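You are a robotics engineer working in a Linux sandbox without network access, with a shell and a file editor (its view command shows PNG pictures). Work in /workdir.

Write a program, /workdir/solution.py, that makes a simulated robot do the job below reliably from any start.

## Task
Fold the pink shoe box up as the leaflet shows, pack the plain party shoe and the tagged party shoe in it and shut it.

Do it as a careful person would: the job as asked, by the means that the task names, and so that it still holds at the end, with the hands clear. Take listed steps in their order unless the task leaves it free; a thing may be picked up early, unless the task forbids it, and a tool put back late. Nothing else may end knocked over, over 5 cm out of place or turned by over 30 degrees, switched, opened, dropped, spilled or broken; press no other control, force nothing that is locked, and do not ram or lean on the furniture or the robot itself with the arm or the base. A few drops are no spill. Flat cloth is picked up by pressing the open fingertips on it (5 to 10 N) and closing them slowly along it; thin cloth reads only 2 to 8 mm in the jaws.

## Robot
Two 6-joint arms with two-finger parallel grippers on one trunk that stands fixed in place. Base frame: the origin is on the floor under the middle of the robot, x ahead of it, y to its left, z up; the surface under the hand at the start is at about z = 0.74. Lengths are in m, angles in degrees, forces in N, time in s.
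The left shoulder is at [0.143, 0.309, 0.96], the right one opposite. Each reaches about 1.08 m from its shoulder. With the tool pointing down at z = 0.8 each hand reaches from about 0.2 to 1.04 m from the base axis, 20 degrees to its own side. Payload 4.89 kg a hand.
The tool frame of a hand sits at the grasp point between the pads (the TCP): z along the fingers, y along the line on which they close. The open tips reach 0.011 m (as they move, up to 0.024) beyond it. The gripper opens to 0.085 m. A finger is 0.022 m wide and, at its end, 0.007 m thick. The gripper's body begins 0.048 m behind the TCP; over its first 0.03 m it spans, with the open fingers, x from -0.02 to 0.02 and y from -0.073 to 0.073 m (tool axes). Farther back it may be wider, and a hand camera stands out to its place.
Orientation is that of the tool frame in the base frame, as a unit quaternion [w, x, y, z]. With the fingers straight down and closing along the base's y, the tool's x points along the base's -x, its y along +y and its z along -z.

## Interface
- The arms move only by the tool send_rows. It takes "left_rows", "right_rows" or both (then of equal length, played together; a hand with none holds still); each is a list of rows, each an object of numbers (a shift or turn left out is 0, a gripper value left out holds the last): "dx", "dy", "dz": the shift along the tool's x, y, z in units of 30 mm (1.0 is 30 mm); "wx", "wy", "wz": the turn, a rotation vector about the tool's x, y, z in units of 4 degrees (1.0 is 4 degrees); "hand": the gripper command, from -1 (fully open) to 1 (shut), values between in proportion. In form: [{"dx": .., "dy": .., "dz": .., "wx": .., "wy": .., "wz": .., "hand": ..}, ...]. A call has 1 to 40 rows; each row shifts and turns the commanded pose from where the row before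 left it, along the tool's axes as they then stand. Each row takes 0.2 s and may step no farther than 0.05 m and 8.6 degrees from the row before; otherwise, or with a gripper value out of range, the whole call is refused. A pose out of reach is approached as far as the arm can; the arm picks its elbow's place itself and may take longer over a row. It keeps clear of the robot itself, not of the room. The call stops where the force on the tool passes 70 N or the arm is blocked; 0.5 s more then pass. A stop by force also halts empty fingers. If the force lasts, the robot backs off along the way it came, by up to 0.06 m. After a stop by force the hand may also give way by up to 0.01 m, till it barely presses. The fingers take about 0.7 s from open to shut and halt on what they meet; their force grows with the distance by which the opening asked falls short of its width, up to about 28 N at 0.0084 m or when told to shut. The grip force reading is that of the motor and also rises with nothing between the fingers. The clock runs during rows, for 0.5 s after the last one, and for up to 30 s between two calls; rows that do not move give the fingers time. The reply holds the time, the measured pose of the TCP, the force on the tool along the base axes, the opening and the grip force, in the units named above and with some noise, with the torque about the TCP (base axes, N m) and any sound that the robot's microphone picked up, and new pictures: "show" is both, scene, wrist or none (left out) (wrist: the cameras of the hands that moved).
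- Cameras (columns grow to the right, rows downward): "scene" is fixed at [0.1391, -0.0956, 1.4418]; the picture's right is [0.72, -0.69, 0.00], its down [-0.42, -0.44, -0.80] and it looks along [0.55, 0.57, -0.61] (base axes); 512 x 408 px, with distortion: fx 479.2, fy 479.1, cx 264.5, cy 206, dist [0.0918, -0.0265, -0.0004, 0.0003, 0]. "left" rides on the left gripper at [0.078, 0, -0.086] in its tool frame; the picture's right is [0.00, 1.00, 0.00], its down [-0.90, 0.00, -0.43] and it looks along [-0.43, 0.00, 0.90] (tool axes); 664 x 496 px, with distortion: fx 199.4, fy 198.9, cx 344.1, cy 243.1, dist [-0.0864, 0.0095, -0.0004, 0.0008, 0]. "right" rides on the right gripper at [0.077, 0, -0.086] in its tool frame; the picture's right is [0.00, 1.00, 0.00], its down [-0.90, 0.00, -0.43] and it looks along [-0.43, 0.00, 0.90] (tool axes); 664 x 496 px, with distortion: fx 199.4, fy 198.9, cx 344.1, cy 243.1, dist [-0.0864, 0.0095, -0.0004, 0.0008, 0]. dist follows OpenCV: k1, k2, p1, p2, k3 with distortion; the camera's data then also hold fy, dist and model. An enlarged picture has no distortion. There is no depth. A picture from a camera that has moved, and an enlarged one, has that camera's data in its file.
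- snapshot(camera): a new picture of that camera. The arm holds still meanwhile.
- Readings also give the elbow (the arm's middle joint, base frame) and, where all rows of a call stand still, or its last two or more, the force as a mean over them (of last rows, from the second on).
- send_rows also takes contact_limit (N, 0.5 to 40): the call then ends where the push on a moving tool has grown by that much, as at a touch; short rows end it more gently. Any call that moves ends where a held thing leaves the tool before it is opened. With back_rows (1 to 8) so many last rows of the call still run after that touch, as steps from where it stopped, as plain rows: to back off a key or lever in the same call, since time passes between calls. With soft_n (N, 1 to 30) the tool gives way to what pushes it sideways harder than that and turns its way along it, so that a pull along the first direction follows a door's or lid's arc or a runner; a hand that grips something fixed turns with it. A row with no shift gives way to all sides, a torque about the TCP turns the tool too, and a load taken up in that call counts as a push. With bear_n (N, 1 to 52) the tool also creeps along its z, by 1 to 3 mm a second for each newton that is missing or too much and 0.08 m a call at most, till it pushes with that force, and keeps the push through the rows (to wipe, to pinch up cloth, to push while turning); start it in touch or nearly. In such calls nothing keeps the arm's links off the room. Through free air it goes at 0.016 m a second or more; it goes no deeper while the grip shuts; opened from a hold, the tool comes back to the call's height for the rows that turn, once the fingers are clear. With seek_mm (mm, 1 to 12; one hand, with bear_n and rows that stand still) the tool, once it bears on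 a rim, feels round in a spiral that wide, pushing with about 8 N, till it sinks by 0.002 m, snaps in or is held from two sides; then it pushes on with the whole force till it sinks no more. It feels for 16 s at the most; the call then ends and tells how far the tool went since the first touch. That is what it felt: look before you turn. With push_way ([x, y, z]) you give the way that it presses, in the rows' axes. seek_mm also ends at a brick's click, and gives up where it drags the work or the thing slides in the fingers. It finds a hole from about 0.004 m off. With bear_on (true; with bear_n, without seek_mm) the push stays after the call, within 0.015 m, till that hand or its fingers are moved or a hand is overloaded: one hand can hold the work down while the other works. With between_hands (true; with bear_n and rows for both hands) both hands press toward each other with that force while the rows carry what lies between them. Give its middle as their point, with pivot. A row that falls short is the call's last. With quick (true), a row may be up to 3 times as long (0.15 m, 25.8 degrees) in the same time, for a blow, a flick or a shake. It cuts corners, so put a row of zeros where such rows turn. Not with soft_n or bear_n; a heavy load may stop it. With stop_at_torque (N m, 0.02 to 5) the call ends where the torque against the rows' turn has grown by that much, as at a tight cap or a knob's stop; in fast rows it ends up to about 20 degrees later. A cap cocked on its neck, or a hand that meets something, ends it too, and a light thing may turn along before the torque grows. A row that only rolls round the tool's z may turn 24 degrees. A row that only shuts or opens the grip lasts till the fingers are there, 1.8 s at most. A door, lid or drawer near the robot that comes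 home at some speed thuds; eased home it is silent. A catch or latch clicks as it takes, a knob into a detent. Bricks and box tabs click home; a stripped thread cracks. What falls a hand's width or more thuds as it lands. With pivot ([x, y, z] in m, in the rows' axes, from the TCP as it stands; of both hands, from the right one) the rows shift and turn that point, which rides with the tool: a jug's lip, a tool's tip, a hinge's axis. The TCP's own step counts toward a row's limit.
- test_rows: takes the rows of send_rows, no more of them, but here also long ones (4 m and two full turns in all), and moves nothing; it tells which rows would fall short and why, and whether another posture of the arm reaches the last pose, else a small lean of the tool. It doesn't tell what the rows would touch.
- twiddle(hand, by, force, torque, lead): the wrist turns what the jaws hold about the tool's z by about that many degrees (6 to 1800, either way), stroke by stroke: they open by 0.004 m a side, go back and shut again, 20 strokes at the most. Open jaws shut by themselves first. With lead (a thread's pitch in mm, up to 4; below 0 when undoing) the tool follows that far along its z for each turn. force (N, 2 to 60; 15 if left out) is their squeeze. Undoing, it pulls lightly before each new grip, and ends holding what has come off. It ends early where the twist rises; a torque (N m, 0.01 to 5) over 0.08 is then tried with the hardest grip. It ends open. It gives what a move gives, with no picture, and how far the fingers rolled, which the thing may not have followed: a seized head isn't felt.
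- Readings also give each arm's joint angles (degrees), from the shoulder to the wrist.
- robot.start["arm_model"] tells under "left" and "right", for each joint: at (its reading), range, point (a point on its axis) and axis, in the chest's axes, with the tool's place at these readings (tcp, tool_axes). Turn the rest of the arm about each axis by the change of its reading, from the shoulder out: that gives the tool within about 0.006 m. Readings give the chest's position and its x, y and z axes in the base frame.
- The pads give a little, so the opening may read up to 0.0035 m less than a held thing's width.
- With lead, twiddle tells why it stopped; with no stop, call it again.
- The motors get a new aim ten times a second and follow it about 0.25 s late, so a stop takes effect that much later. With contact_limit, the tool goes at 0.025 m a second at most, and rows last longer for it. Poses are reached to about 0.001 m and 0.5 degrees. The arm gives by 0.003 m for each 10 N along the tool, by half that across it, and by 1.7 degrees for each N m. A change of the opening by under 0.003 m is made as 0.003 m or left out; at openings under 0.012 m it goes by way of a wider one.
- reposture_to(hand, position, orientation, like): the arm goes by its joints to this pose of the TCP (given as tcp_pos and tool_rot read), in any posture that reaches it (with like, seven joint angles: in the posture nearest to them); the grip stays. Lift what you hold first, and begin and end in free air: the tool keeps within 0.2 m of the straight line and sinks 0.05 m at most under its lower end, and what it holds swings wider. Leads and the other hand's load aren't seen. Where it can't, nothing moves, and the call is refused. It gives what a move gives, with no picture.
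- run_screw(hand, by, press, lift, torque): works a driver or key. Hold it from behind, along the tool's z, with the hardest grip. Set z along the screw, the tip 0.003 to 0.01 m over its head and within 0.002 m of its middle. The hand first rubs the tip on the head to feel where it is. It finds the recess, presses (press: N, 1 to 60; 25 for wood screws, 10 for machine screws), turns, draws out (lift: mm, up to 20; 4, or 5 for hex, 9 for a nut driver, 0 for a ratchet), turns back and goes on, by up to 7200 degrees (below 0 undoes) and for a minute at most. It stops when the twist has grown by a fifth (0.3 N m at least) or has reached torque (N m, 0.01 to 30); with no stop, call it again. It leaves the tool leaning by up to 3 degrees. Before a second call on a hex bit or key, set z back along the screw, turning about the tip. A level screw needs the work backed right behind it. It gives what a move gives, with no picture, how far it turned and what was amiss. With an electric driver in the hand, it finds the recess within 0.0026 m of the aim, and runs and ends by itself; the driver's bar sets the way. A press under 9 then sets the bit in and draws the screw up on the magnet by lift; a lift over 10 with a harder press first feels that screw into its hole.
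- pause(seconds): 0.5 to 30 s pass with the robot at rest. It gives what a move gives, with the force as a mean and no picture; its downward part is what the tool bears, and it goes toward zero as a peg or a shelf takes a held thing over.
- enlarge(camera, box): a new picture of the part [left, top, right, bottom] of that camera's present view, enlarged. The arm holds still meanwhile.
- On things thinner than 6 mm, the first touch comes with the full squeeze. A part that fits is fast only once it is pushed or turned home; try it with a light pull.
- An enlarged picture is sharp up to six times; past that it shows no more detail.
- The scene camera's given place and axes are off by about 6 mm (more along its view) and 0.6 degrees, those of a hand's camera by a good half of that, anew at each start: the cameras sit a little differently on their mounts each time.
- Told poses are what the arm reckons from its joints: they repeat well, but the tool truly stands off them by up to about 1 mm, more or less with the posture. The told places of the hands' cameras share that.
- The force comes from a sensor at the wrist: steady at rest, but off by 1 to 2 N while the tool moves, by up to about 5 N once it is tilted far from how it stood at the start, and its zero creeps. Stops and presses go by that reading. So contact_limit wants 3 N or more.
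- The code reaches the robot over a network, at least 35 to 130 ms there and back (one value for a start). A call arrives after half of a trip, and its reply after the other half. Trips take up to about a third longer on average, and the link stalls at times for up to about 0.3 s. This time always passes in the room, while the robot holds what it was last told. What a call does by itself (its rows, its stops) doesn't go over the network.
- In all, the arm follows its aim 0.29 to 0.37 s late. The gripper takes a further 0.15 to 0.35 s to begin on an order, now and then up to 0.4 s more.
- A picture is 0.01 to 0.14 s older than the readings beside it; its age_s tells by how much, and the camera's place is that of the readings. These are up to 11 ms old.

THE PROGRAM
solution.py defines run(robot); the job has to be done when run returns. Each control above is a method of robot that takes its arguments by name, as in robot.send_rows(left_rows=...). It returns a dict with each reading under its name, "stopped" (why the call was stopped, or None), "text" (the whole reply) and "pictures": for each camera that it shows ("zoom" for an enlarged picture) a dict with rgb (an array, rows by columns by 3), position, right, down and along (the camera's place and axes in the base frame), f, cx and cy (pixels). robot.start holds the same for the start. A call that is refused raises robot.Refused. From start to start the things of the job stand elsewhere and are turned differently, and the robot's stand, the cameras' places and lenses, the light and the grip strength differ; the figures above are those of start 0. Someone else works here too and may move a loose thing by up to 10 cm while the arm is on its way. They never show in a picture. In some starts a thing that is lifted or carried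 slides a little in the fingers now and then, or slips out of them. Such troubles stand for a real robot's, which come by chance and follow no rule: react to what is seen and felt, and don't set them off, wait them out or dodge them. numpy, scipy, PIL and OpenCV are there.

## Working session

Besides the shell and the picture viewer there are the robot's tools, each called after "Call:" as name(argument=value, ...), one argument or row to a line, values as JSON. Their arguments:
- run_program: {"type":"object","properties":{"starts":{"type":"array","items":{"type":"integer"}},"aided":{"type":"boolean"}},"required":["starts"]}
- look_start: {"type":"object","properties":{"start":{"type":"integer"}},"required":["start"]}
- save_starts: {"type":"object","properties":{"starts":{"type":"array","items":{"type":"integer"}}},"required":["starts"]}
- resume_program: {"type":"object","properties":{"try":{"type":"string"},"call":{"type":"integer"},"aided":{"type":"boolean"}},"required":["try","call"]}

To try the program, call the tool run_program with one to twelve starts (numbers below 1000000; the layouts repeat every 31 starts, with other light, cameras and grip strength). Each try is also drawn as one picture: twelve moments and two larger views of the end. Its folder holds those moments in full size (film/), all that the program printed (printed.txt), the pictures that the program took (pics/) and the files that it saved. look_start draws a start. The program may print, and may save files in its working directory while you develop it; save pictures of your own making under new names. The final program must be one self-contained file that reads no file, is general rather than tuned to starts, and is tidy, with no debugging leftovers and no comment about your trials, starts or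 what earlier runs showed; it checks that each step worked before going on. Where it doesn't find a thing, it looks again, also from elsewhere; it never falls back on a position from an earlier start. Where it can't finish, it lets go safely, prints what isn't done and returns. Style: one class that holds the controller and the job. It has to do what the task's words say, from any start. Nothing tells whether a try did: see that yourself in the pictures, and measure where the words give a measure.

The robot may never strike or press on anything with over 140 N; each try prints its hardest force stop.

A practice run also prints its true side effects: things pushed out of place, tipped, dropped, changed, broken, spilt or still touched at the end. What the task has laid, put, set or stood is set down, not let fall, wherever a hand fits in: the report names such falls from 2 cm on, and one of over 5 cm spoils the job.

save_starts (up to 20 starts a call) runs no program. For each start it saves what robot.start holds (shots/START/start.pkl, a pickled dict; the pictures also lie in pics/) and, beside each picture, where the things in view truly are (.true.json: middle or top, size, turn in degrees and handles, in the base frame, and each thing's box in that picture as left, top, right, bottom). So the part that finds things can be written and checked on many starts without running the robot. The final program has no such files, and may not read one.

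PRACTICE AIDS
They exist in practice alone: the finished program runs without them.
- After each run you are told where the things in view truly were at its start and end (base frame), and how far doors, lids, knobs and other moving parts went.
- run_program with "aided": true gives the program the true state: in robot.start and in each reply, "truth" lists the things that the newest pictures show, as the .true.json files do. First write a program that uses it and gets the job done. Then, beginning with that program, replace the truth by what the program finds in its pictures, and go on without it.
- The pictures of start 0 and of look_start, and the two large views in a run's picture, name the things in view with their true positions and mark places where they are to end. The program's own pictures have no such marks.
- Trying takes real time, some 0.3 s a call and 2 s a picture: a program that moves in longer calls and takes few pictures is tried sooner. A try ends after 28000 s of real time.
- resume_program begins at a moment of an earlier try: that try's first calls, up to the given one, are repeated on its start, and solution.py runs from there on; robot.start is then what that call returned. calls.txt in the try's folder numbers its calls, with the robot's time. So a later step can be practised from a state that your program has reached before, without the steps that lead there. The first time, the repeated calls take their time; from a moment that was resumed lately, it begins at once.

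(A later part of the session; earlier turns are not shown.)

```bash
cd /workdir; ls; wc -l dev/*.py; cat dev/core.py
```

```text
dev
old
pics
runs
shots
solution.py
start0
    25 dev/chk.py
   240 dev/core.py
   219 dev/core_v11.py
   239 dev/core_v12.py
   239 dev/core_v13.py
    45 dev/data.py
    97 dev/dbg.py
    27 dev/e10.py
    11 dev/e11.py
     7 dev/ed.py
    11 dev/ev.py
    12 dev/expo.py
    17 dev/final.py
  1227 dev/final_solution.py
    37 dev/gain.py
    22 dev/geo.py
    93 dev/kin.py
    14 dev/layouts.py
    16 dev/mk.py
    72 dev/mock.py
   115 dev/model.py
    14 dev/moved.py
   324 dev/old_steps.py
    19 dev/rect.py
    13 dev/sheet.py
     9 dev/show.py
     4 dev/st.py
   631 dev/steps.py
   525 dev/steps_v10.py
   582 dev/steps_v11.py
   609 dev/steps_v12.py
   615 dev/steps_v13.py
   324 dev/steps_v6.py
    22 dev/t1.py
     8 dev/t10.py
     9 dev/t11.py
     5 dev/t12.py
    15 dev/t13.py
    18 dev/t14.py
    21 dev/t15.py
    22 dev/t16.py
    14 dev/t17.py
    38 dev/t18.py
    14 dev/t19.py
    12 dev/t2.py
     8 dev/t20.py
     6 dev/t21.py
    10 dev/t22.py
    14 dev/t23.py
    15 dev/t24.py
    17 dev/t3.py
    17 dev/t4.py
     9 dev/t5.py
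    22 dev/t6.py
    24 dev/t7.py
    27 dev/t8.py
    18 dev/t9.py
    18 dev/tops.py
    21 dev/tops2.py
    23 dev/v1.py
    17 dev/v2.py
    21 dev/v3.py
   368 dev/vision.py
   328 dev/vision_v10.py
   347 dev/vision_v11.py
   352 dev/vision_v12.py
   352 dev/vision_v13.py
  8686 total
"""Folds the shoe box from its flat blank, packs both shoes and shuts it.

Lengths are in mm, angles in degrees. The box frame has u from the front wall toward the lid, v to the left and z up
from the table; a side is 1 for left and -1 for right.
"""
import re
from contextlib import suppress
from itertools import product

import cv2
import numpy as np
from scipy.spatial.transform import Rotation

HAND = {1: 'left', -1: 'right'}
HANDS = tuple(HAND.values())
U, V, Z = np.eye(3)
TABLE = 740.0
PLACE = ('x', 'y', 'angle')
LID_HINGE = np.array([70.5, 0, 64.3])
FLAPS, EARS_OUT = (-70, 70, -241, 241), (-132, 135, -185, 185)


def vec(*x):
    return np.array(x, float)


def unit(v):
    return np.asarray(v, float) / np.linalg.norm(v)


def sin(a):
    return np.sin(np.radians(a))


def cos(a):
    return np.cos(np.radians(a))


def wrap(a):
    return (a + 180) % 360 - 180


def turn(axis, degrees):
    return cv2.Rodrigues(unit(axis) * np.radians(degrees))[0]


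def tool(lean_u=0.0, lean_v=0.0, camera=180.0):
    """Axes of a tool that points down, its back end leaning toward +u and +v, its camera toward an azimuth."""
    axes = turn(Z, camera) @ np.diag([1, -1, -1])
    lean = np.hypot(lean_u, lean_v)
    return turn(vec(-lean_v, lean_u, 0), lean) @ axes if lean else axes


def swing(first, last, count):
    """Orientations from one to another on which the camera never faces ahead, where the wrist has its stop."""
    ends = []
    for axes in (first, last):
        across = np.cross(-Z, axes[:, 2])
        lean = across * np.arctan2(np.linalg.norm(across), -axes[2, 2]) / max(np.linalg.norm(across), 1e-9)
        x = Rotation.from_rotvec(-lean).apply(axes[:, 0])
        ends.append([*lean, np.arctan2(x[1], x[0]) % (2 * np.pi)])
    way = np.linspace(*ends, count + 1)
    return Rotation.from_rotvec(way[:, :3]) * Rotation.from_rotvec(way[:, 3:] * Z) * Rotation.from_rotvec(np.pi * U)


def finger_reach(gap):
    """How far the fingertips reach beyond the TCP at an opening."""
    return np.sqrt(57.5 ** 2 - (gap / 2 - 5.7) ** 2) - 33.3


class Halted(RuntimeError):
    """A move ended before its goal."""


#CLASS
class Core:
    def __init__(self, robot):
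        self.robot = robot
        self.now = robot.start
        self.aim, self.clicks = {}, 0
        self.gap = {h: min(85.0, self.width(h)) for h in HANDS}
        for h in HANDS:
            self.resync(h)
        self.state = dict.fromkeys(PLACE + tuple(PANELS), 0.0)
        self.loose, self.busy = set(), set()
        self.shoulders = {side: 1000 * np.add(self.now['arm_model'][h]['point'][0], self.now['chest position'])
                          for side, h in HAND.items()}
        self.table, self.shoes, self.packed = dict(left=np.inf, origin=self.origin, axes=self.axes), {}, None
        self.greys = {h: [] for h in HANDS}

    # Moving the hands

    @property
    def origin(self):
        return vec(self.state['x'], self.state['y'], TABLE)

    @property
    def axes(self):
        return turn(Z, self.state['angle'])

    def measured(self, h):
        w, x, y, z = self.now[h + '_tool_rot']
        return 1000 * np.array(self.now[h + '_tcp_pos']), Rotation.from_quat([x, y, z, w]).as_matrix()

    def resync(self, h):
        self.aim[h] = self.measured(h)

    def width(self, h):
        return 1000 * self.now[h + '_gripper_width']

    def tip(self, h):
        p, axes = self.measured(h)
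        return self.axes.T @ (p + axes[:, 2] * finger_reach(self.width(h)) - self.origin)

    def force(self, h):
        return self.axes.T @ np.array(self.now[h + '_force'])

    def pose(self, tip, axes, gap=0.0):
        """The TCP pose that puts the point between the fingertips at a place in the box frame."""
        axes = self.axes @ axes
        return self.origin + self.axes @ np.asarray(tip, float) - axes[:, 2] * finger_reach(gap), axes, gap

    def strain(self, side, pose):
        """By how much a wrist is too far from its shoulder, and too near to it, to the other one and to the wall."""
        p, axes, _ = pose
        centre, across = (p - 242 * axes[:, 2] - self.shoulders[s] for s in (side, -side))
        radius = max(np.hypot(*centre[:2]), 134)
        aside = turn(Z, np.degrees(np.arctan2(centre[1], centre[0]) + side * np.arcsin(134 / radius))) @ V
        wrist = centre + 100 * unit(np.cross(aside, axes[:, 2])) + 134 * side * aside
        room = self.table['left'] - (self.shoulders[side] + wrist - self.table['origin']) @ self.table['axes'][:, 1]
        return np.maximum((np.linalg.norm(wrist) - 785, 310 - radius, 325 - np.hypot(*across[:2]), 76 - room), 0)

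    def viewpoint(self, side, tip, axes):
        """A pose to take a picture from, shifted as far as the arm's reach demands."""
        p, axes, gap = pose = self.pose(tip, axes)
        far, near, *_ = self.strain(side, pose)
        return p + (near - far) * unit((p - self.shoulders[side]) * (1, 1, 0)), axes, gap

    def rows(self, paths, step, spin):
        """The rows for each hand, and for each row the number of the pose that it heads for."""
        at = {h: self.aim[h] + (self.gap[h],) for h in paths}
        rows, heads = {h: [] for h in paths}, []
        for i, goal in enumerate(dict(zip(paths, poses)) for poses in zip(*paths.values())):
            count = max(1, *(int(np.ceil(np.linalg.norm(goal[h][0] - at[h][0]) / step - 1e-6)) for h in paths))
            while True:
                turns = {h: swing(at[h][1], goal[h][1], count) for h in paths}
                largest = max(np.degrees((r[:-1].inv() * r[1:]).magnitude().max()) for r in turns.values())
                if largest <= spin:
                    break
                count = int(np.ceil(count * largest / spin))
            for h, r in turns.items():
                shifts = r[:-1].inv().apply((goal[h][0] - at[h][0]) / count / 30)
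                twists = (r[:-1].inv() * r[1:]).as_rotvec(degrees=True) / 4
                hands = np.clip(1 - 2 * np.linspace(at[h][2], goal[h][2], count + 1)[1:] / 85, -1, 1)
                rows[h] += [dict(zip(('dx', 'dy', 'dz', 'wx', 'wy', 'wz', 'hand'), values))
                            for values in np.column_stack([shifts, twists, hands]).tolist()]
            at = goal
            heads += [i] * count
        return rows, heads

    def move(self, paths, step=30.0, spin=8.0, wait=0, retries=4, strict=True, **options):
        """Play a pose or a list of poses for each hand; a strict move that ends early raises Halted.

        Card that slides between the fingers makes the robot stop as if a load had slipped out, and the move goes on.
        """
        paths = {h: p if isinstance(p, list) else [p] for h, p in paths.items()}
        count = max(map(len, paths.values()))
        paths = {h: p + p[-1:] * (count - len(p)) for h, p in paths.items()}
        rows, heads = self.rows(paths, step, spin)
        for h, p in paths.items():
            rows[h] += [{}] * wait
            self.aim[h], self.gap[h] = p[-1][:2], p[-1][2]
        for i in range(0, len(heads) + wait, 40):
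            self.now = self.robot.send_rows(**{h + '_rows': r[i:i + 40] for h, r in rows.items()}, **options)
            self.clicks += self.now['text'].count('click')
            stop = self.now['stopped'] or ''
            if stop or 'short by' in self.now['text']:
                row = re.search(r'row (\d+)', stop)
                head = heads[min(i + int(row.group(1)) - 1, len(heads) - 1)] if row else 0
                for h, p in paths.items():
                    self.resync(h)
                    self.gap[h] = p[head][2]
                if retries and 'left the tool' in stop:
                    rest = {h: p[head:] for h, p in paths.items()}
                    return self.move(rest, step, spin, wait, retries - 1, strict, **options)
                if strict:
                    raise Halted(stop or 'a pose is out of reach')
                return

    def grip(self, h, gap, wait=2):
        self.move({h: self.aim[h] + (gap,)}, wait=wait)

    def shift(self, h, by, **options):
        """Shift a hand that may be pressing on something, and take its aim anew in free air."""
        self.move({h: (self.aim[h][0] + self.axes @ by, self.aim[h][1], self.gap[h])}, strict=False, **options)
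        self.resync(h)
        self.busy.discard(h)

    def dwell(self, seconds):
        self.now = self.robot.pause(seconds=seconds)

    def bear(self, h, newtons, seconds, stay=False):
        """Push straight down with a force."""
        for _ in range(4):
            self.now = self.robot.send_rows(**{h + '_rows': [{}] * round(5 * seconds)}, bear_n=newtons, bear_on=stay,
                                            push_way=(self.aim[h][1].T @ -Z).tolist())
            self.clicks += self.now['text'].count('click')
            self.resync(h)
            if 'left the tool' not in (self.now['stopped'] or ''):
                break

    def press(self, h, tip, axes, newtons):
        """Set the fingertips on a flat part of the card and leave them pressing there."""
        self.move({h: self.pose(tip + 30 * Z, axes)}, step=25, wait=1)
        self.resync(h)
        self.move({h: self.pose(tip + 8 * Z, axes)}, step=25)
        self.bear(h, newtons, 1.6, stay=True)
        self.busy.add(h)

    def lookout(self, side):
        """The pose from which a hand's camera overlooks the box."""
        return self.viewpoint(side, (-10 - 25 * side, 170 * side, 275), tool(-18 - 4 * side))

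    def park(self, *sides):
        self.move({HAND[s]: self.lookout(s) for s in sides}, wait=2, strict=False)
        for s in sides:
            self.resync(HAND[s])
            self.busy.discard(HAND[s])

    def retreat(self):
        """Let go of the card and draw both hands back along their fingers."""
        for h in HANDS:
            self.resync(h)
            if self.tip(h)[2] < 240:
                p, axes = self.aim[h]
                gap = self.width(h) + 14 * (self.width(h) > 1)
                self.move({h: (p - 3 * axes[:, 2], axes, min(gap, 85))}, wait=3, strict=False)
                self.shift(h, -110 * axes[:, 2] @ self.axes)
                self.shift(h, max(0, 275 - self.tip(h)[2]) * Z)
        self.park(1, -1)
```

```bash
cd /workdir/dev; cat vision.py
```

```text
#TOP
def mirrored(half):
    return half + [(u, -v) for u, v in half[::-1]]


def dotted(outline, spacing):
    """Points along a polygon, its corners among them, and the way out of it at each."""
    corners = np.array([(u, v, 0.0) for u, v in outline])
    points, outs, winding = [], [], np.cross(corners, np.roll(corners, -1, 0)).sum(0)
    for a, b in zip(corners, np.roll(corners, -1, 0)):
        count = max(1, round(np.linalg.norm(b - a) / spacing))
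        points += [*np.linspace(a, b, count, endpoint=False)]
        outs += [unit(np.cross(b - a, winding))] * count
    return np.array(points), np.array(outs)


def blank():
    """For each panel of the flat blank: its parent, a point of its crease, the way out from there, its outline."""
    panels = {
        'base': (None, (0, 0), U, mirrored([(-69, 108.3), (69, 108.3)])),
        'front': ('base', (-69, 0), -U, mirrored([(-123, 5), (-132, 11), (-132, 105), (-69, 105)])),
        'back': ('base', (69, 0), U, mirrored([(69, 105), (132, 105)])),
        'lid': ('back', (132, 0), U, mirrored([(132, 97), (266.7, 97)])),
        'tuck': ('lid', (266.7, 0), U, mirrored([(266.7, 92), (304, 92), (317.5, 85.5), (323, 72)]))}
    ear = [(71, 105), (71, 165), (75, 169), (113.5, 169), (126.5, 145), (130, 105)]
    wing = [(134.5, 97), (139, 111), (149.5, 124.5), (166, 137.5), (190, 150), (240, 150), (259.5, 97)]
    inner = [(66.3, 178.2), (63.2, 238), (50, 238), (48, 240.8), (24, 240.8), (22, 238)]
    for side, h in HAND.items():
        for name, parent, crease, outline in (
                ('front ear', 'front', 105, [(-u, v) for u, v in ear]),
                ('back ear', 'back', 105, ear),
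                ('wing', 'lid', 97, wing),
                ('outer', 'base', 108.3, [(-70.5, 108.3), (-70.5, 171.5), (70.5, 171.5), (70.5, 108.3)]),
                ('top', h + ' outer', 171.5, [(-67, 171.5), (-67, 178.2), (67, 178.2), (67, 171.5)]),
                ('inner', h + ' top', 178.2, inner + [(-u, v) for u, v in inner[::-1]])):
            panels[f'{h} {name}'] = parent, (0, side * crease), side * V, [(u, side * v) for u, v in outline]
    return panels


def shoe():
    """Points of a shoe that stands on the origin with its toe along x: on its stuffing, on its upper and round it."""
    edge, outs = dotted(mirrored([(-82, 11), (-67, 21), (-13, 21), (10, 26), (42, 29), (70, 21), (85, 9)]), 9)
    height = np.interp(edge[:, :1], (-83, -50, 20, 83), (36, 31, 28, 10)) * Z
    toe = [(x, y, 45 - 0.42 * x) for x in (48, 57, 66, 75) for y in (-12, -4, 4, 12)]
    return {'stuffing': np.array([*product((-70, -61, -52, -43, -34, -27, 15, 22), (-10, -3, 3, 10), [33])]),
            'upper': np.vstack([toe, [(31, y, 30) for y in (-12, -7, 7, 12)], (edge - 3 * outs + 0.7 * height)[::2]]),
            'ring': np.vstack([edge + 4 * outs, edge + 3 * outs + height])}


def sample(image, at):
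    at = np.float32(at)
    return cv2.remap(image, at[..., 0], at[..., 1], cv2.INTER_LINEAR)


def climb(score, state, steps, rounds=3):
    """The nearest best of a score, sought along each key with ever shorter steps."""
    best = score(state)
    for scale in 0.5 ** np.arange(rounds):
        for _ in range(15):
            before = best
            for key, step in steps.items():
                for way in (step, -step):
                    trial = {**state, key: state[key] + way * scale}
                    value = score(trial)
                    if value > best:
                        best, state = value, trial
                        break
            if best == before:
                break
    return state


PANELS, SHOE = blank(), shoe()
EDGES = {name: dotted(panel[3], 5) for name, panel in PANELS.items()}
STARTS = np.cumsum([len(points) for points, _ in EDGES.values()])[:-1]
EARS = np.concatenate([['ear' in name] * len(points) for name, (points, _) in EDGES.items()])


#CLASS
class Vision(Core):
    # Seeing

    def view(self, h, picture):
        """A hand camera's picture with the maps that tell card, table, shoe and gripper apart.

        The grey gripper at the foot of each picture gives the camera's colour cast. For finding edges, what is burnt
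        out to white is given the card's hue.
        """
        view = {key: np.array(value) for key, value in picture.items() if key != 'model'}
        sharp = np.float32(picture['rgb'])
        soft = cv2.GaussianBlur(sharp, (0, 0), 1) + 6
        red, green, blue = np.log(soft).transpose(2, 0, 1)
        light, tint, warmth = soft.mean(2), red + blue - 2 * green, red - blue
        self.greys[h].append(np.median(warmth[-50:, 300:390]))
        warmth -= np.median(self.greys[h])
        pink, glare = (tint > 0.19) & (light > 55), soft.max(2) > 257
        table = (tint < 0.12) & (warmth > 0.22) & (light > 35)
        clear, spread = np.pad(np.ones_like(light)[3:-3, 3:-3], 3), 1.6 * self.width(h)
        slot = 10 + 130 * (spread > 50)
        finger = vec((20 + spread, 10), (60 + spread, 55), (260 + spread, 170), (250 + spread, 270), (0, 270),
                     (0, slot), (0.3 * spread, slot), (0.4 * spread, 10))
        for side in HAND:
            cv2.fillPoly(clear, [np.int32(finger * (side, 1) + (view['cx'], view['cy']))], 0)
        ground = cv2.GaussianBlur(np.float32(np.dstack([pink | table | glare, (pink | table) & ~glare])), (0, 0), 1)
        evidence = np.select([pink, table, glare | (light < 55)], [1, -1, 0], -0.3)
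        cut = cv2.morphologyEx(red - green, cv2.MORPH_BLACKHAT, np.ones((7, 7))) - 2.5 / light
        cut = np.clip(cut, 0, 0.08) * (light > 0.8 * cv2.blur(light, (9, 9))) * clear
        burnt = np.clip((sharp[..., 2] - 236) / 16, 0, 1)
        magenta = np.maximum(sharp @ np.float32([1, -2, 1]), 200 * burnt - 100)
        burnt = cv2.GaussianBlur(burnt, (0, 0), 1)
        return dict(view, hand=h, tint=np.maximum(tint, 0.8 * burnt - 0.4), light=light, magenta=magenta, burnt=burnt,
                    clear=clear, fair=clear * ~glare, cut=cut, evidence=np.float32(evidence * clear),
                    maps=np.dstack([np.log(light), ground]))

    def snap(self, h):
        return self.view(h, self.robot.snapshot(camera=h)['pictures'][h])

    def see(self, state, view, points):
        """Where points of the base frame lie in a picture, whose camera sits on its mount as the state has it."""
        mount = vec(*(state.get((view['hand'], i), 0) for i in range(6)))
        axes = np.column_stack([view['right'], view['down'], view['along']])
        local = ((points - 1000 * view['position']) @ axes - mount[:3]) @ cv2.Rodrigues(np.radians(mount[3:]))[0]
        x, y = np.moveaxis(np.clip(local[..., :2] / np.maximum(local[..., 2:], 1), -4, 4), -1, 0)
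        k1, k2, p1, p2, k3 = view['dist']
        r2 = x * x + y * y
        g = 1 + r2 * (k1 + r2 * (k2 + r2 * k3))
        x, y = x * g + 2 * p1 * x * y + p2 * (r2 + 2 * x * x), y * g + p1 * (r2 + 2 * y * y) + 2 * p2 * x * y
        return np.stack([view['f'] * x + view['cx'], view['fy'] * y + view['cy']], -1)

    def shape(self, state):
        """The points along the edges of all panels, with the panel's normal and the way out at each."""
        frames = {None: (turn(Z, state['angle']), vec(state['x'], state['y'], TABLE + 1.3))}
        parts = []
        for name, (parent, crease, out, _) in PANELS.items():
            axes, origin = frames[parent]
            folded = axes @ turn(vec(out[1], -out[0], 0), state[name])
            frames[name] = axes, origin = folded, origin + (axes - folded)[:, :2] @ crease
            points, outs = EDGES[name]
            parts.append([points @ axes.T + origin, np.tile(axes[:, 2], (len(points), 1)), outs @ axes.T])
        return np.concatenate(parts, 1)

    def faces(self, state, view, points, normals):
        """The pixels of the points, taken on that face of the card which looks toward the camera."""
        side = np.sign(((1000 * view['position'] - points) * normals).sum(1, keepdims=True))
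        return self.see(state, view, points + 1.3 * side * normals)

    def silhouette(self, view, pixels):
        mask = np.zeros(view['light'].shape, np.uint8)
        for outline in np.split(np.int32(np.round(8 * pixels)), STARTS):
            cv2.fillPoly(mask, [outline], 1, shift=3)
        return mask

    def overlap(self, state, views):
        """How well the box covers what is pink in the pictures, and its ears' edges the grey strips of cut card."""
        points, normals, _ = self.shape(state)
        total = 0
        for view in views:
            pixels = self.faces(state, view, points, normals)
            mask = self.silhouette(view, pixels)
            total += cv2.mean(view['evidence'], mask)[0] * cv2.countNonZero(mask)
            total += 300 * sample(view['cut'], pixels[None, EARS]).sum()
        return total

    def excess(self, state, view):
        """How many pink pixels lie close beyond the box's outline."""
        points, normals, _ = self.shape(state)
        mask = self.silhouette(view, self.faces(state, view, points, normals))
        beyond = cv2.distanceTransform(1 - mask, cv2.DIST_L2, 3)
        return ((beyond > 2.5) & (beyond < 12) & (view['evidence'] > 0)).sum()

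    def match(self, state, view, reach):
        """The outline points where the card is seen to end, their pixels and normals, and how many should be seen."""
        points, normals, outs = self.shape(state)
        pixels, ahead, beyond = (self.faces(state, view, points + step, normals)
                                 for step in (0, np.cross(normals, outs), outs))
        across = (ahead - pixels)[:, ::-1] * (1, -1)
        across /= np.linalg.norm(across, axis=1, keepdims=True) + 1e-9
        across *= np.sign(((beyond - pixels) * across).sum(1, keepdims=True))
        near = pixels[:, None] + vec(-2.5, 2.5, 4)[:, None] * across[:, None]
        due = (sample(self.silhouette(view, pixels), near) == (1, 0, 0)).all(1)
        due &= sample(view['maps'][..., 1] * view['clear'], near)[:, 0] > 0.5
        due &= sample(view['burnt'], near)[:, 2] < 0.3
        offsets = np.arange(-reach - 3, reach + 3.1, 0.5)
        magenta, tint, light = (sample(view[key], pixels[:, None] + offsets[:, None] * across[:, None])
                                for key in ('magenta', 'tint', 'light'))
        fall = (magenta[:, 4:-8] + magenta[:, 5:-7] - magenta[:, 7:-5] - magenta[:, 8:-4]) / (light[:, :-12] + 1)
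        fall *= (tint[:, :-12] > 0.14) & (tint[:, 12:] < 0.55 * tint[:, :-12])
        fall *= (light[:, :-12] > 45) & (light[:, 12:] > 0)
        offsets = offsets[6:-6]
        peak = offsets[np.argmax(fall * (1 - 0.4 * np.abs(offsets) / reach), 1)]
        weights = np.maximum(fall - 0.5 * fall.max(1, keepdims=True), 0) * (np.abs(offsets - peak[:, None]) < 2)
        found = np.flatnonzero(due & (fall.max(1) > 0.15) & (weights.sum(1) > 0) & (np.abs(peak) < reach))
        offset = weights[found] @ offsets / weights[found].sum(1)
        return found, pixels[found] + offset[:, None] * across[found], across[found], due.sum()

    def refine(self, state, views, spread):
        """Fit the outline to the edges seen; spread tells how far each free key may be off.

        Returns the state, and for each picture how many outline points lie on an edge and how many should.
        """
        spread = {**spread, **{(view['hand'], 'blur'): 0.5 for view in views}}
        sigma, first = vec(*spread.values()), vec(*(state.get(key, 0) for key in spread))
        x = first.copy()
        for reach in (9, 6, 4, 3, 3):
            matches = [self.match(state, view, reach) for view in views]

            def misfit(x):
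                trial = {**state, **dict(zip(spread, x))}
                points, normals, _ = self.shape(trial)
                return [((self.faces(trial, view, points[found], normals[found]) - pixels) * across).sum(1)
                        + trial[view['hand'], 'blur'] for view, (found, pixels, across, _) in zip(views, matches)]
            errors = np.concatenate(misfit(x))
            slopes = np.column_stack([(np.concatenate(misfit(x + step)) - errors) * 20
                                      for step in 0.05 * np.eye(len(x))])
            change = np.zeros(len(x))
            for _ in range(5):
                weighted = slopes.T / (2 + 2 * ((errors + slopes @ change) / (0.25 * reach)) ** 2)
                change = -np.linalg.solve(weighted @ slopes + np.diag(sigma ** -2),
                                          weighted @ errors + (x - first) / sigma ** 2)
            x += change
            state = {**state, **dict(zip(spread, x))}
        return state, np.array([((np.abs(errors) < 1.2).sum(), due) for errors, (*_, due) in zip(misfit(x), matches)])

    def locate(self, views, scans=(), wide=False):
        """The box's state that fits the pictures, with the named panels tried at all angles, or None."""
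        def score(state):
            return self.overlap(state, views) - 0.5 * sum(abs(state[name] - self.state[name]) for name in PANELS)
        steps = dict(x=16, y=16, angle=6)
        offsets = [(u, v, a) for u in (-70, 0, 70) for v in (-70, 0, 70) for a in (-25, 0, 25)] if wide else [(0, 0, 0)]
        trials = [{**self.state, **{key: self.state[key] + d for key, d in zip(PLACE, offset)}} for offset in offsets]
        state = max((climb(score, trial, steps, 2) for trial in trials), key=score)
        for _ in range(2):
            for name in scans:
                angles = range(-60, 133, 4) if 'ear' in name else range(0, 121 if name in ('front', 'back') else 91, 3)
                state = max([state] + [{**state, name: angle} for angle in angles], key=score)
            state = climb(score, state, {**steps, **dict.fromkeys(sorted(self.loose), 8)})
        state, counts = self.refine(state, views, {**dict.fromkeys(PLACE, 10), **dict.fromkeys(sorted(self.loose), 5)})
        seen, due = counts.sum(0)
        self.note(views, scans, state, counts)
        return state if seen > max(130, 0.45 * due) else None

    def look(self, *scans):
        """Find the box anew with the hands that are free; where that fails, look from other places."""
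        free = [h for h in HANDS if h not in self.busy]
        for nudge in (vec(-40, 0, 40), vec(80, 0, 0), vec(-40, 0, -40), None):
            views = [self.snap(h) for h in free]
            state = self.locate(views, scans) or self.locate(views, scans, wide=True)
            if state:
                self.state = state
                return views
            if nudge is None:
                raise RuntimeError('the box cannot be made out')
            for h in free:
                self.shift(h, nudge, wait=2)

    def shoe_pixels(self, view, places, points):
        """Where points of a shoe lie in a picture, for each place (x, y, z of its sole's middle, heading, pitch)."""
        axes = Rotation.from_euler('ZY', places[:, 3:], degrees=True).inv().as_matrix()
        return self.see(self.state, view, points @ axes + places[:, None, :3])

    def shoe_score(self, views, places, quorum, stride=1):
        """How well a shoe fits the pictures at each place: light stuffing, a dark upper, card or table round it.

        A place that is in view in fewer pictures than the quorum scores less.
        """
        total = count = 0
        for view in views:
            clear = view['clear'].copy()
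            if self.packed is not None:
                pixels = self.shoe_pixels(view, self.in_base([self.packed]), SHOE['ring'])
                cv2.fillConvexPoly(clear, cv2.convexHull(np.int32(pixels)), 0)
            means, weight = [], 1
            for points in SHOE.values():
                at = self.shoe_pixels(view, places, points[::stride])
                seen = sample(clear, at)[..., None] + 1e-4
                means.append((sample(view['maps'], at) * seen).sum(1).T / seen.sum((1, 2)))
                weight = np.minimum(weight, np.clip(2.5 * seen.mean((1, 2)) - 1, 0, 1))
            stuffing, upper, ring = means
            fit = np.clip(stuffing[0] - upper[0], -1, 1.1) + 1.4 * ring[1] - 1.2 * upper[1] - stuffing[2]
            total, count = total + weight * fit, count + weight
        return total / np.maximum(count, quorum)

    def find_shoe(self, views, places, least, level=True):
        """The place at which a shoe fits best, searched from the places given, or None."""
        both = (-1, 0, 1)
        quorum, off_level = (0.7, [0]) if level else (0.75 * len(views), both)
        scores = np.concatenate([self.shoe_score(views, part, quorum, 3)
                                 for part in np.array_split(places, len(places) // 5000 + 1)])
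        steps = np.array([*product(both, both, off_level, both, off_level)]) * (1, 1, 1, 0.8, 0.8)
        places = places[np.argsort(scores)[-12:]]
        for size in (8, 8, 4, 4, 4, 2, 2, 1, 1):
            trials = places[:, None] + size * steps
            scores = self.shoe_score(views, trials.reshape(-1, 5), quorum).reshape(len(places), -1)
            places = trials[range(len(places)), scores.argmax(1)]
        best = scores.max(1).argmax()
        self.note_shoe(views, scores.max(), places[best])
        return places[best] if scores.max() > least else None

    def in_base(self, places):
        places = np.array(places, float)
        return np.column_stack([places[:, :3] @ self.axes.T + self.origin, places[:, 3:] + (self.state['angle'], 0)])

    def in_box(self, place):
        return vec(*(place[:3] - self.origin) @ self.axes, wrap(place[3] - self.state['angle']), place[4])

    def survey(self, views):
        """Find the edges of the table, as distances from the blank along the table's own axes."""
        way = np.arange(-700, 700, 5.0)
        grid = np.dstack([*np.meshgrid(way, way), np.zeros((len(way),) * 2)])
        votes = sum(sample(view['fair'] * (view['maps'][..., 2] - 0.5), self.see(self.state, view, grid + self.origin))
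                    for view in views)

        def score(edges):
            u, v, _ = np.moveaxis(grid @ turn(Z, edges['angle']), -1, 0)
            depth = np.min([u - edges['front'], edges['back'] - u, v - edges['right'], edges['left'] - v], 0)
            return (np.clip(depth / 5 + 0.5, 0, 1) * votes).sum()
        edges = dict(angle=self.state['angle'], front=-120, back=300, left=300, right=-300)
        for _ in range(2):
            edges = climb(score, edges, {**dict.fromkeys(edges, 32), 'angle': 6}, 4)
        self.table = dict(edges, origin=self.origin, axes=turn(Z, edges['angle']))

    def spot_shoe(self, side, views, least):
        """Seek a shoe all over the table on a side of the box, and keep its place in mind; returns it, or None."""
        table = self.table
        spots = product(np.arange(table['front'], 380, 16), np.arange(table['right'], table['left'], 16), [0])
        spots = np.array([*spots]) @ table['axes'].T + table['origin']
        u, v, _ = ((spots - self.origin) @ self.axes).T
        spots = spots[side * v > np.where(u > 160, 40, 120)]
        places = [(*spot, heading, 0) for spot in spots for heading in range(0, 360, 20)]
        place = self.find_shoe(views, np.array(places), least)
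        if place is not None:
            self.shoes[side] = place
        return place

    def find_blank(self, views):
        """The blank's rough place, tried from all over the reach of the arms."""
        def score(state):
            return self.overlap(state, views)
        trials = sorted(({**self.state, 'x': x, 'y': y, 'angle': a} for x in range(400, 900, 80)
                         for y in range(-480, 561, 80) for a in range(-90, 91, 30)), key=score)
        return max((climb(score, trial, dict(x=32, y=32, angle=12), 4) for trial in trials[-6:]), key=score)

    def calibrate(self):
        """Find the blank, and from it how the hand cameras truly sit on their mounts; then the table and the shoes."""
        mounts = {(h, i): sigma for h in HANDS for i, sigma in enumerate((2, 2, 5, 0.3, 0.3, 0.3))}
        views = [self.view(h, self.now['pictures'][h]) for h in HANDS]
        for _ in range(3):
            self.state = self.find_blank(views)
            self.park(1, -1)
            views = [self.snap(h) for h in HANDS]
            self.state = self.find_blank(views)
            for side, h in HAND.items():
                for azimuth in (100, 180, 260):
                    axes = tool(camera=azimuth - self.state['angle'])
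                    tip = vec(50, 60 * side, 180) - 60 * axes[:, 0]
                    self.move({h: self.viewpoint(side, tip, axes)}, wait=2, strict=False)
                    views.append(self.snap(h))
                self.park(side)
            state, counts = self.refine(self.state, views, {**dict.fromkeys(PLACE, 20), **mounts})
            self.note(views, (), state, counts)
            if (counts[:, 0] > 0.45 * counts[:, 1]).all():
                self.state = state
                self.survey(views)
                for side in HAND:
                    self.spot_shoe(side, views, 0.9)
                return
            views = [self.snap(h) for h in HANDS]
        raise RuntimeError('the flat blank cannot be made out')
```

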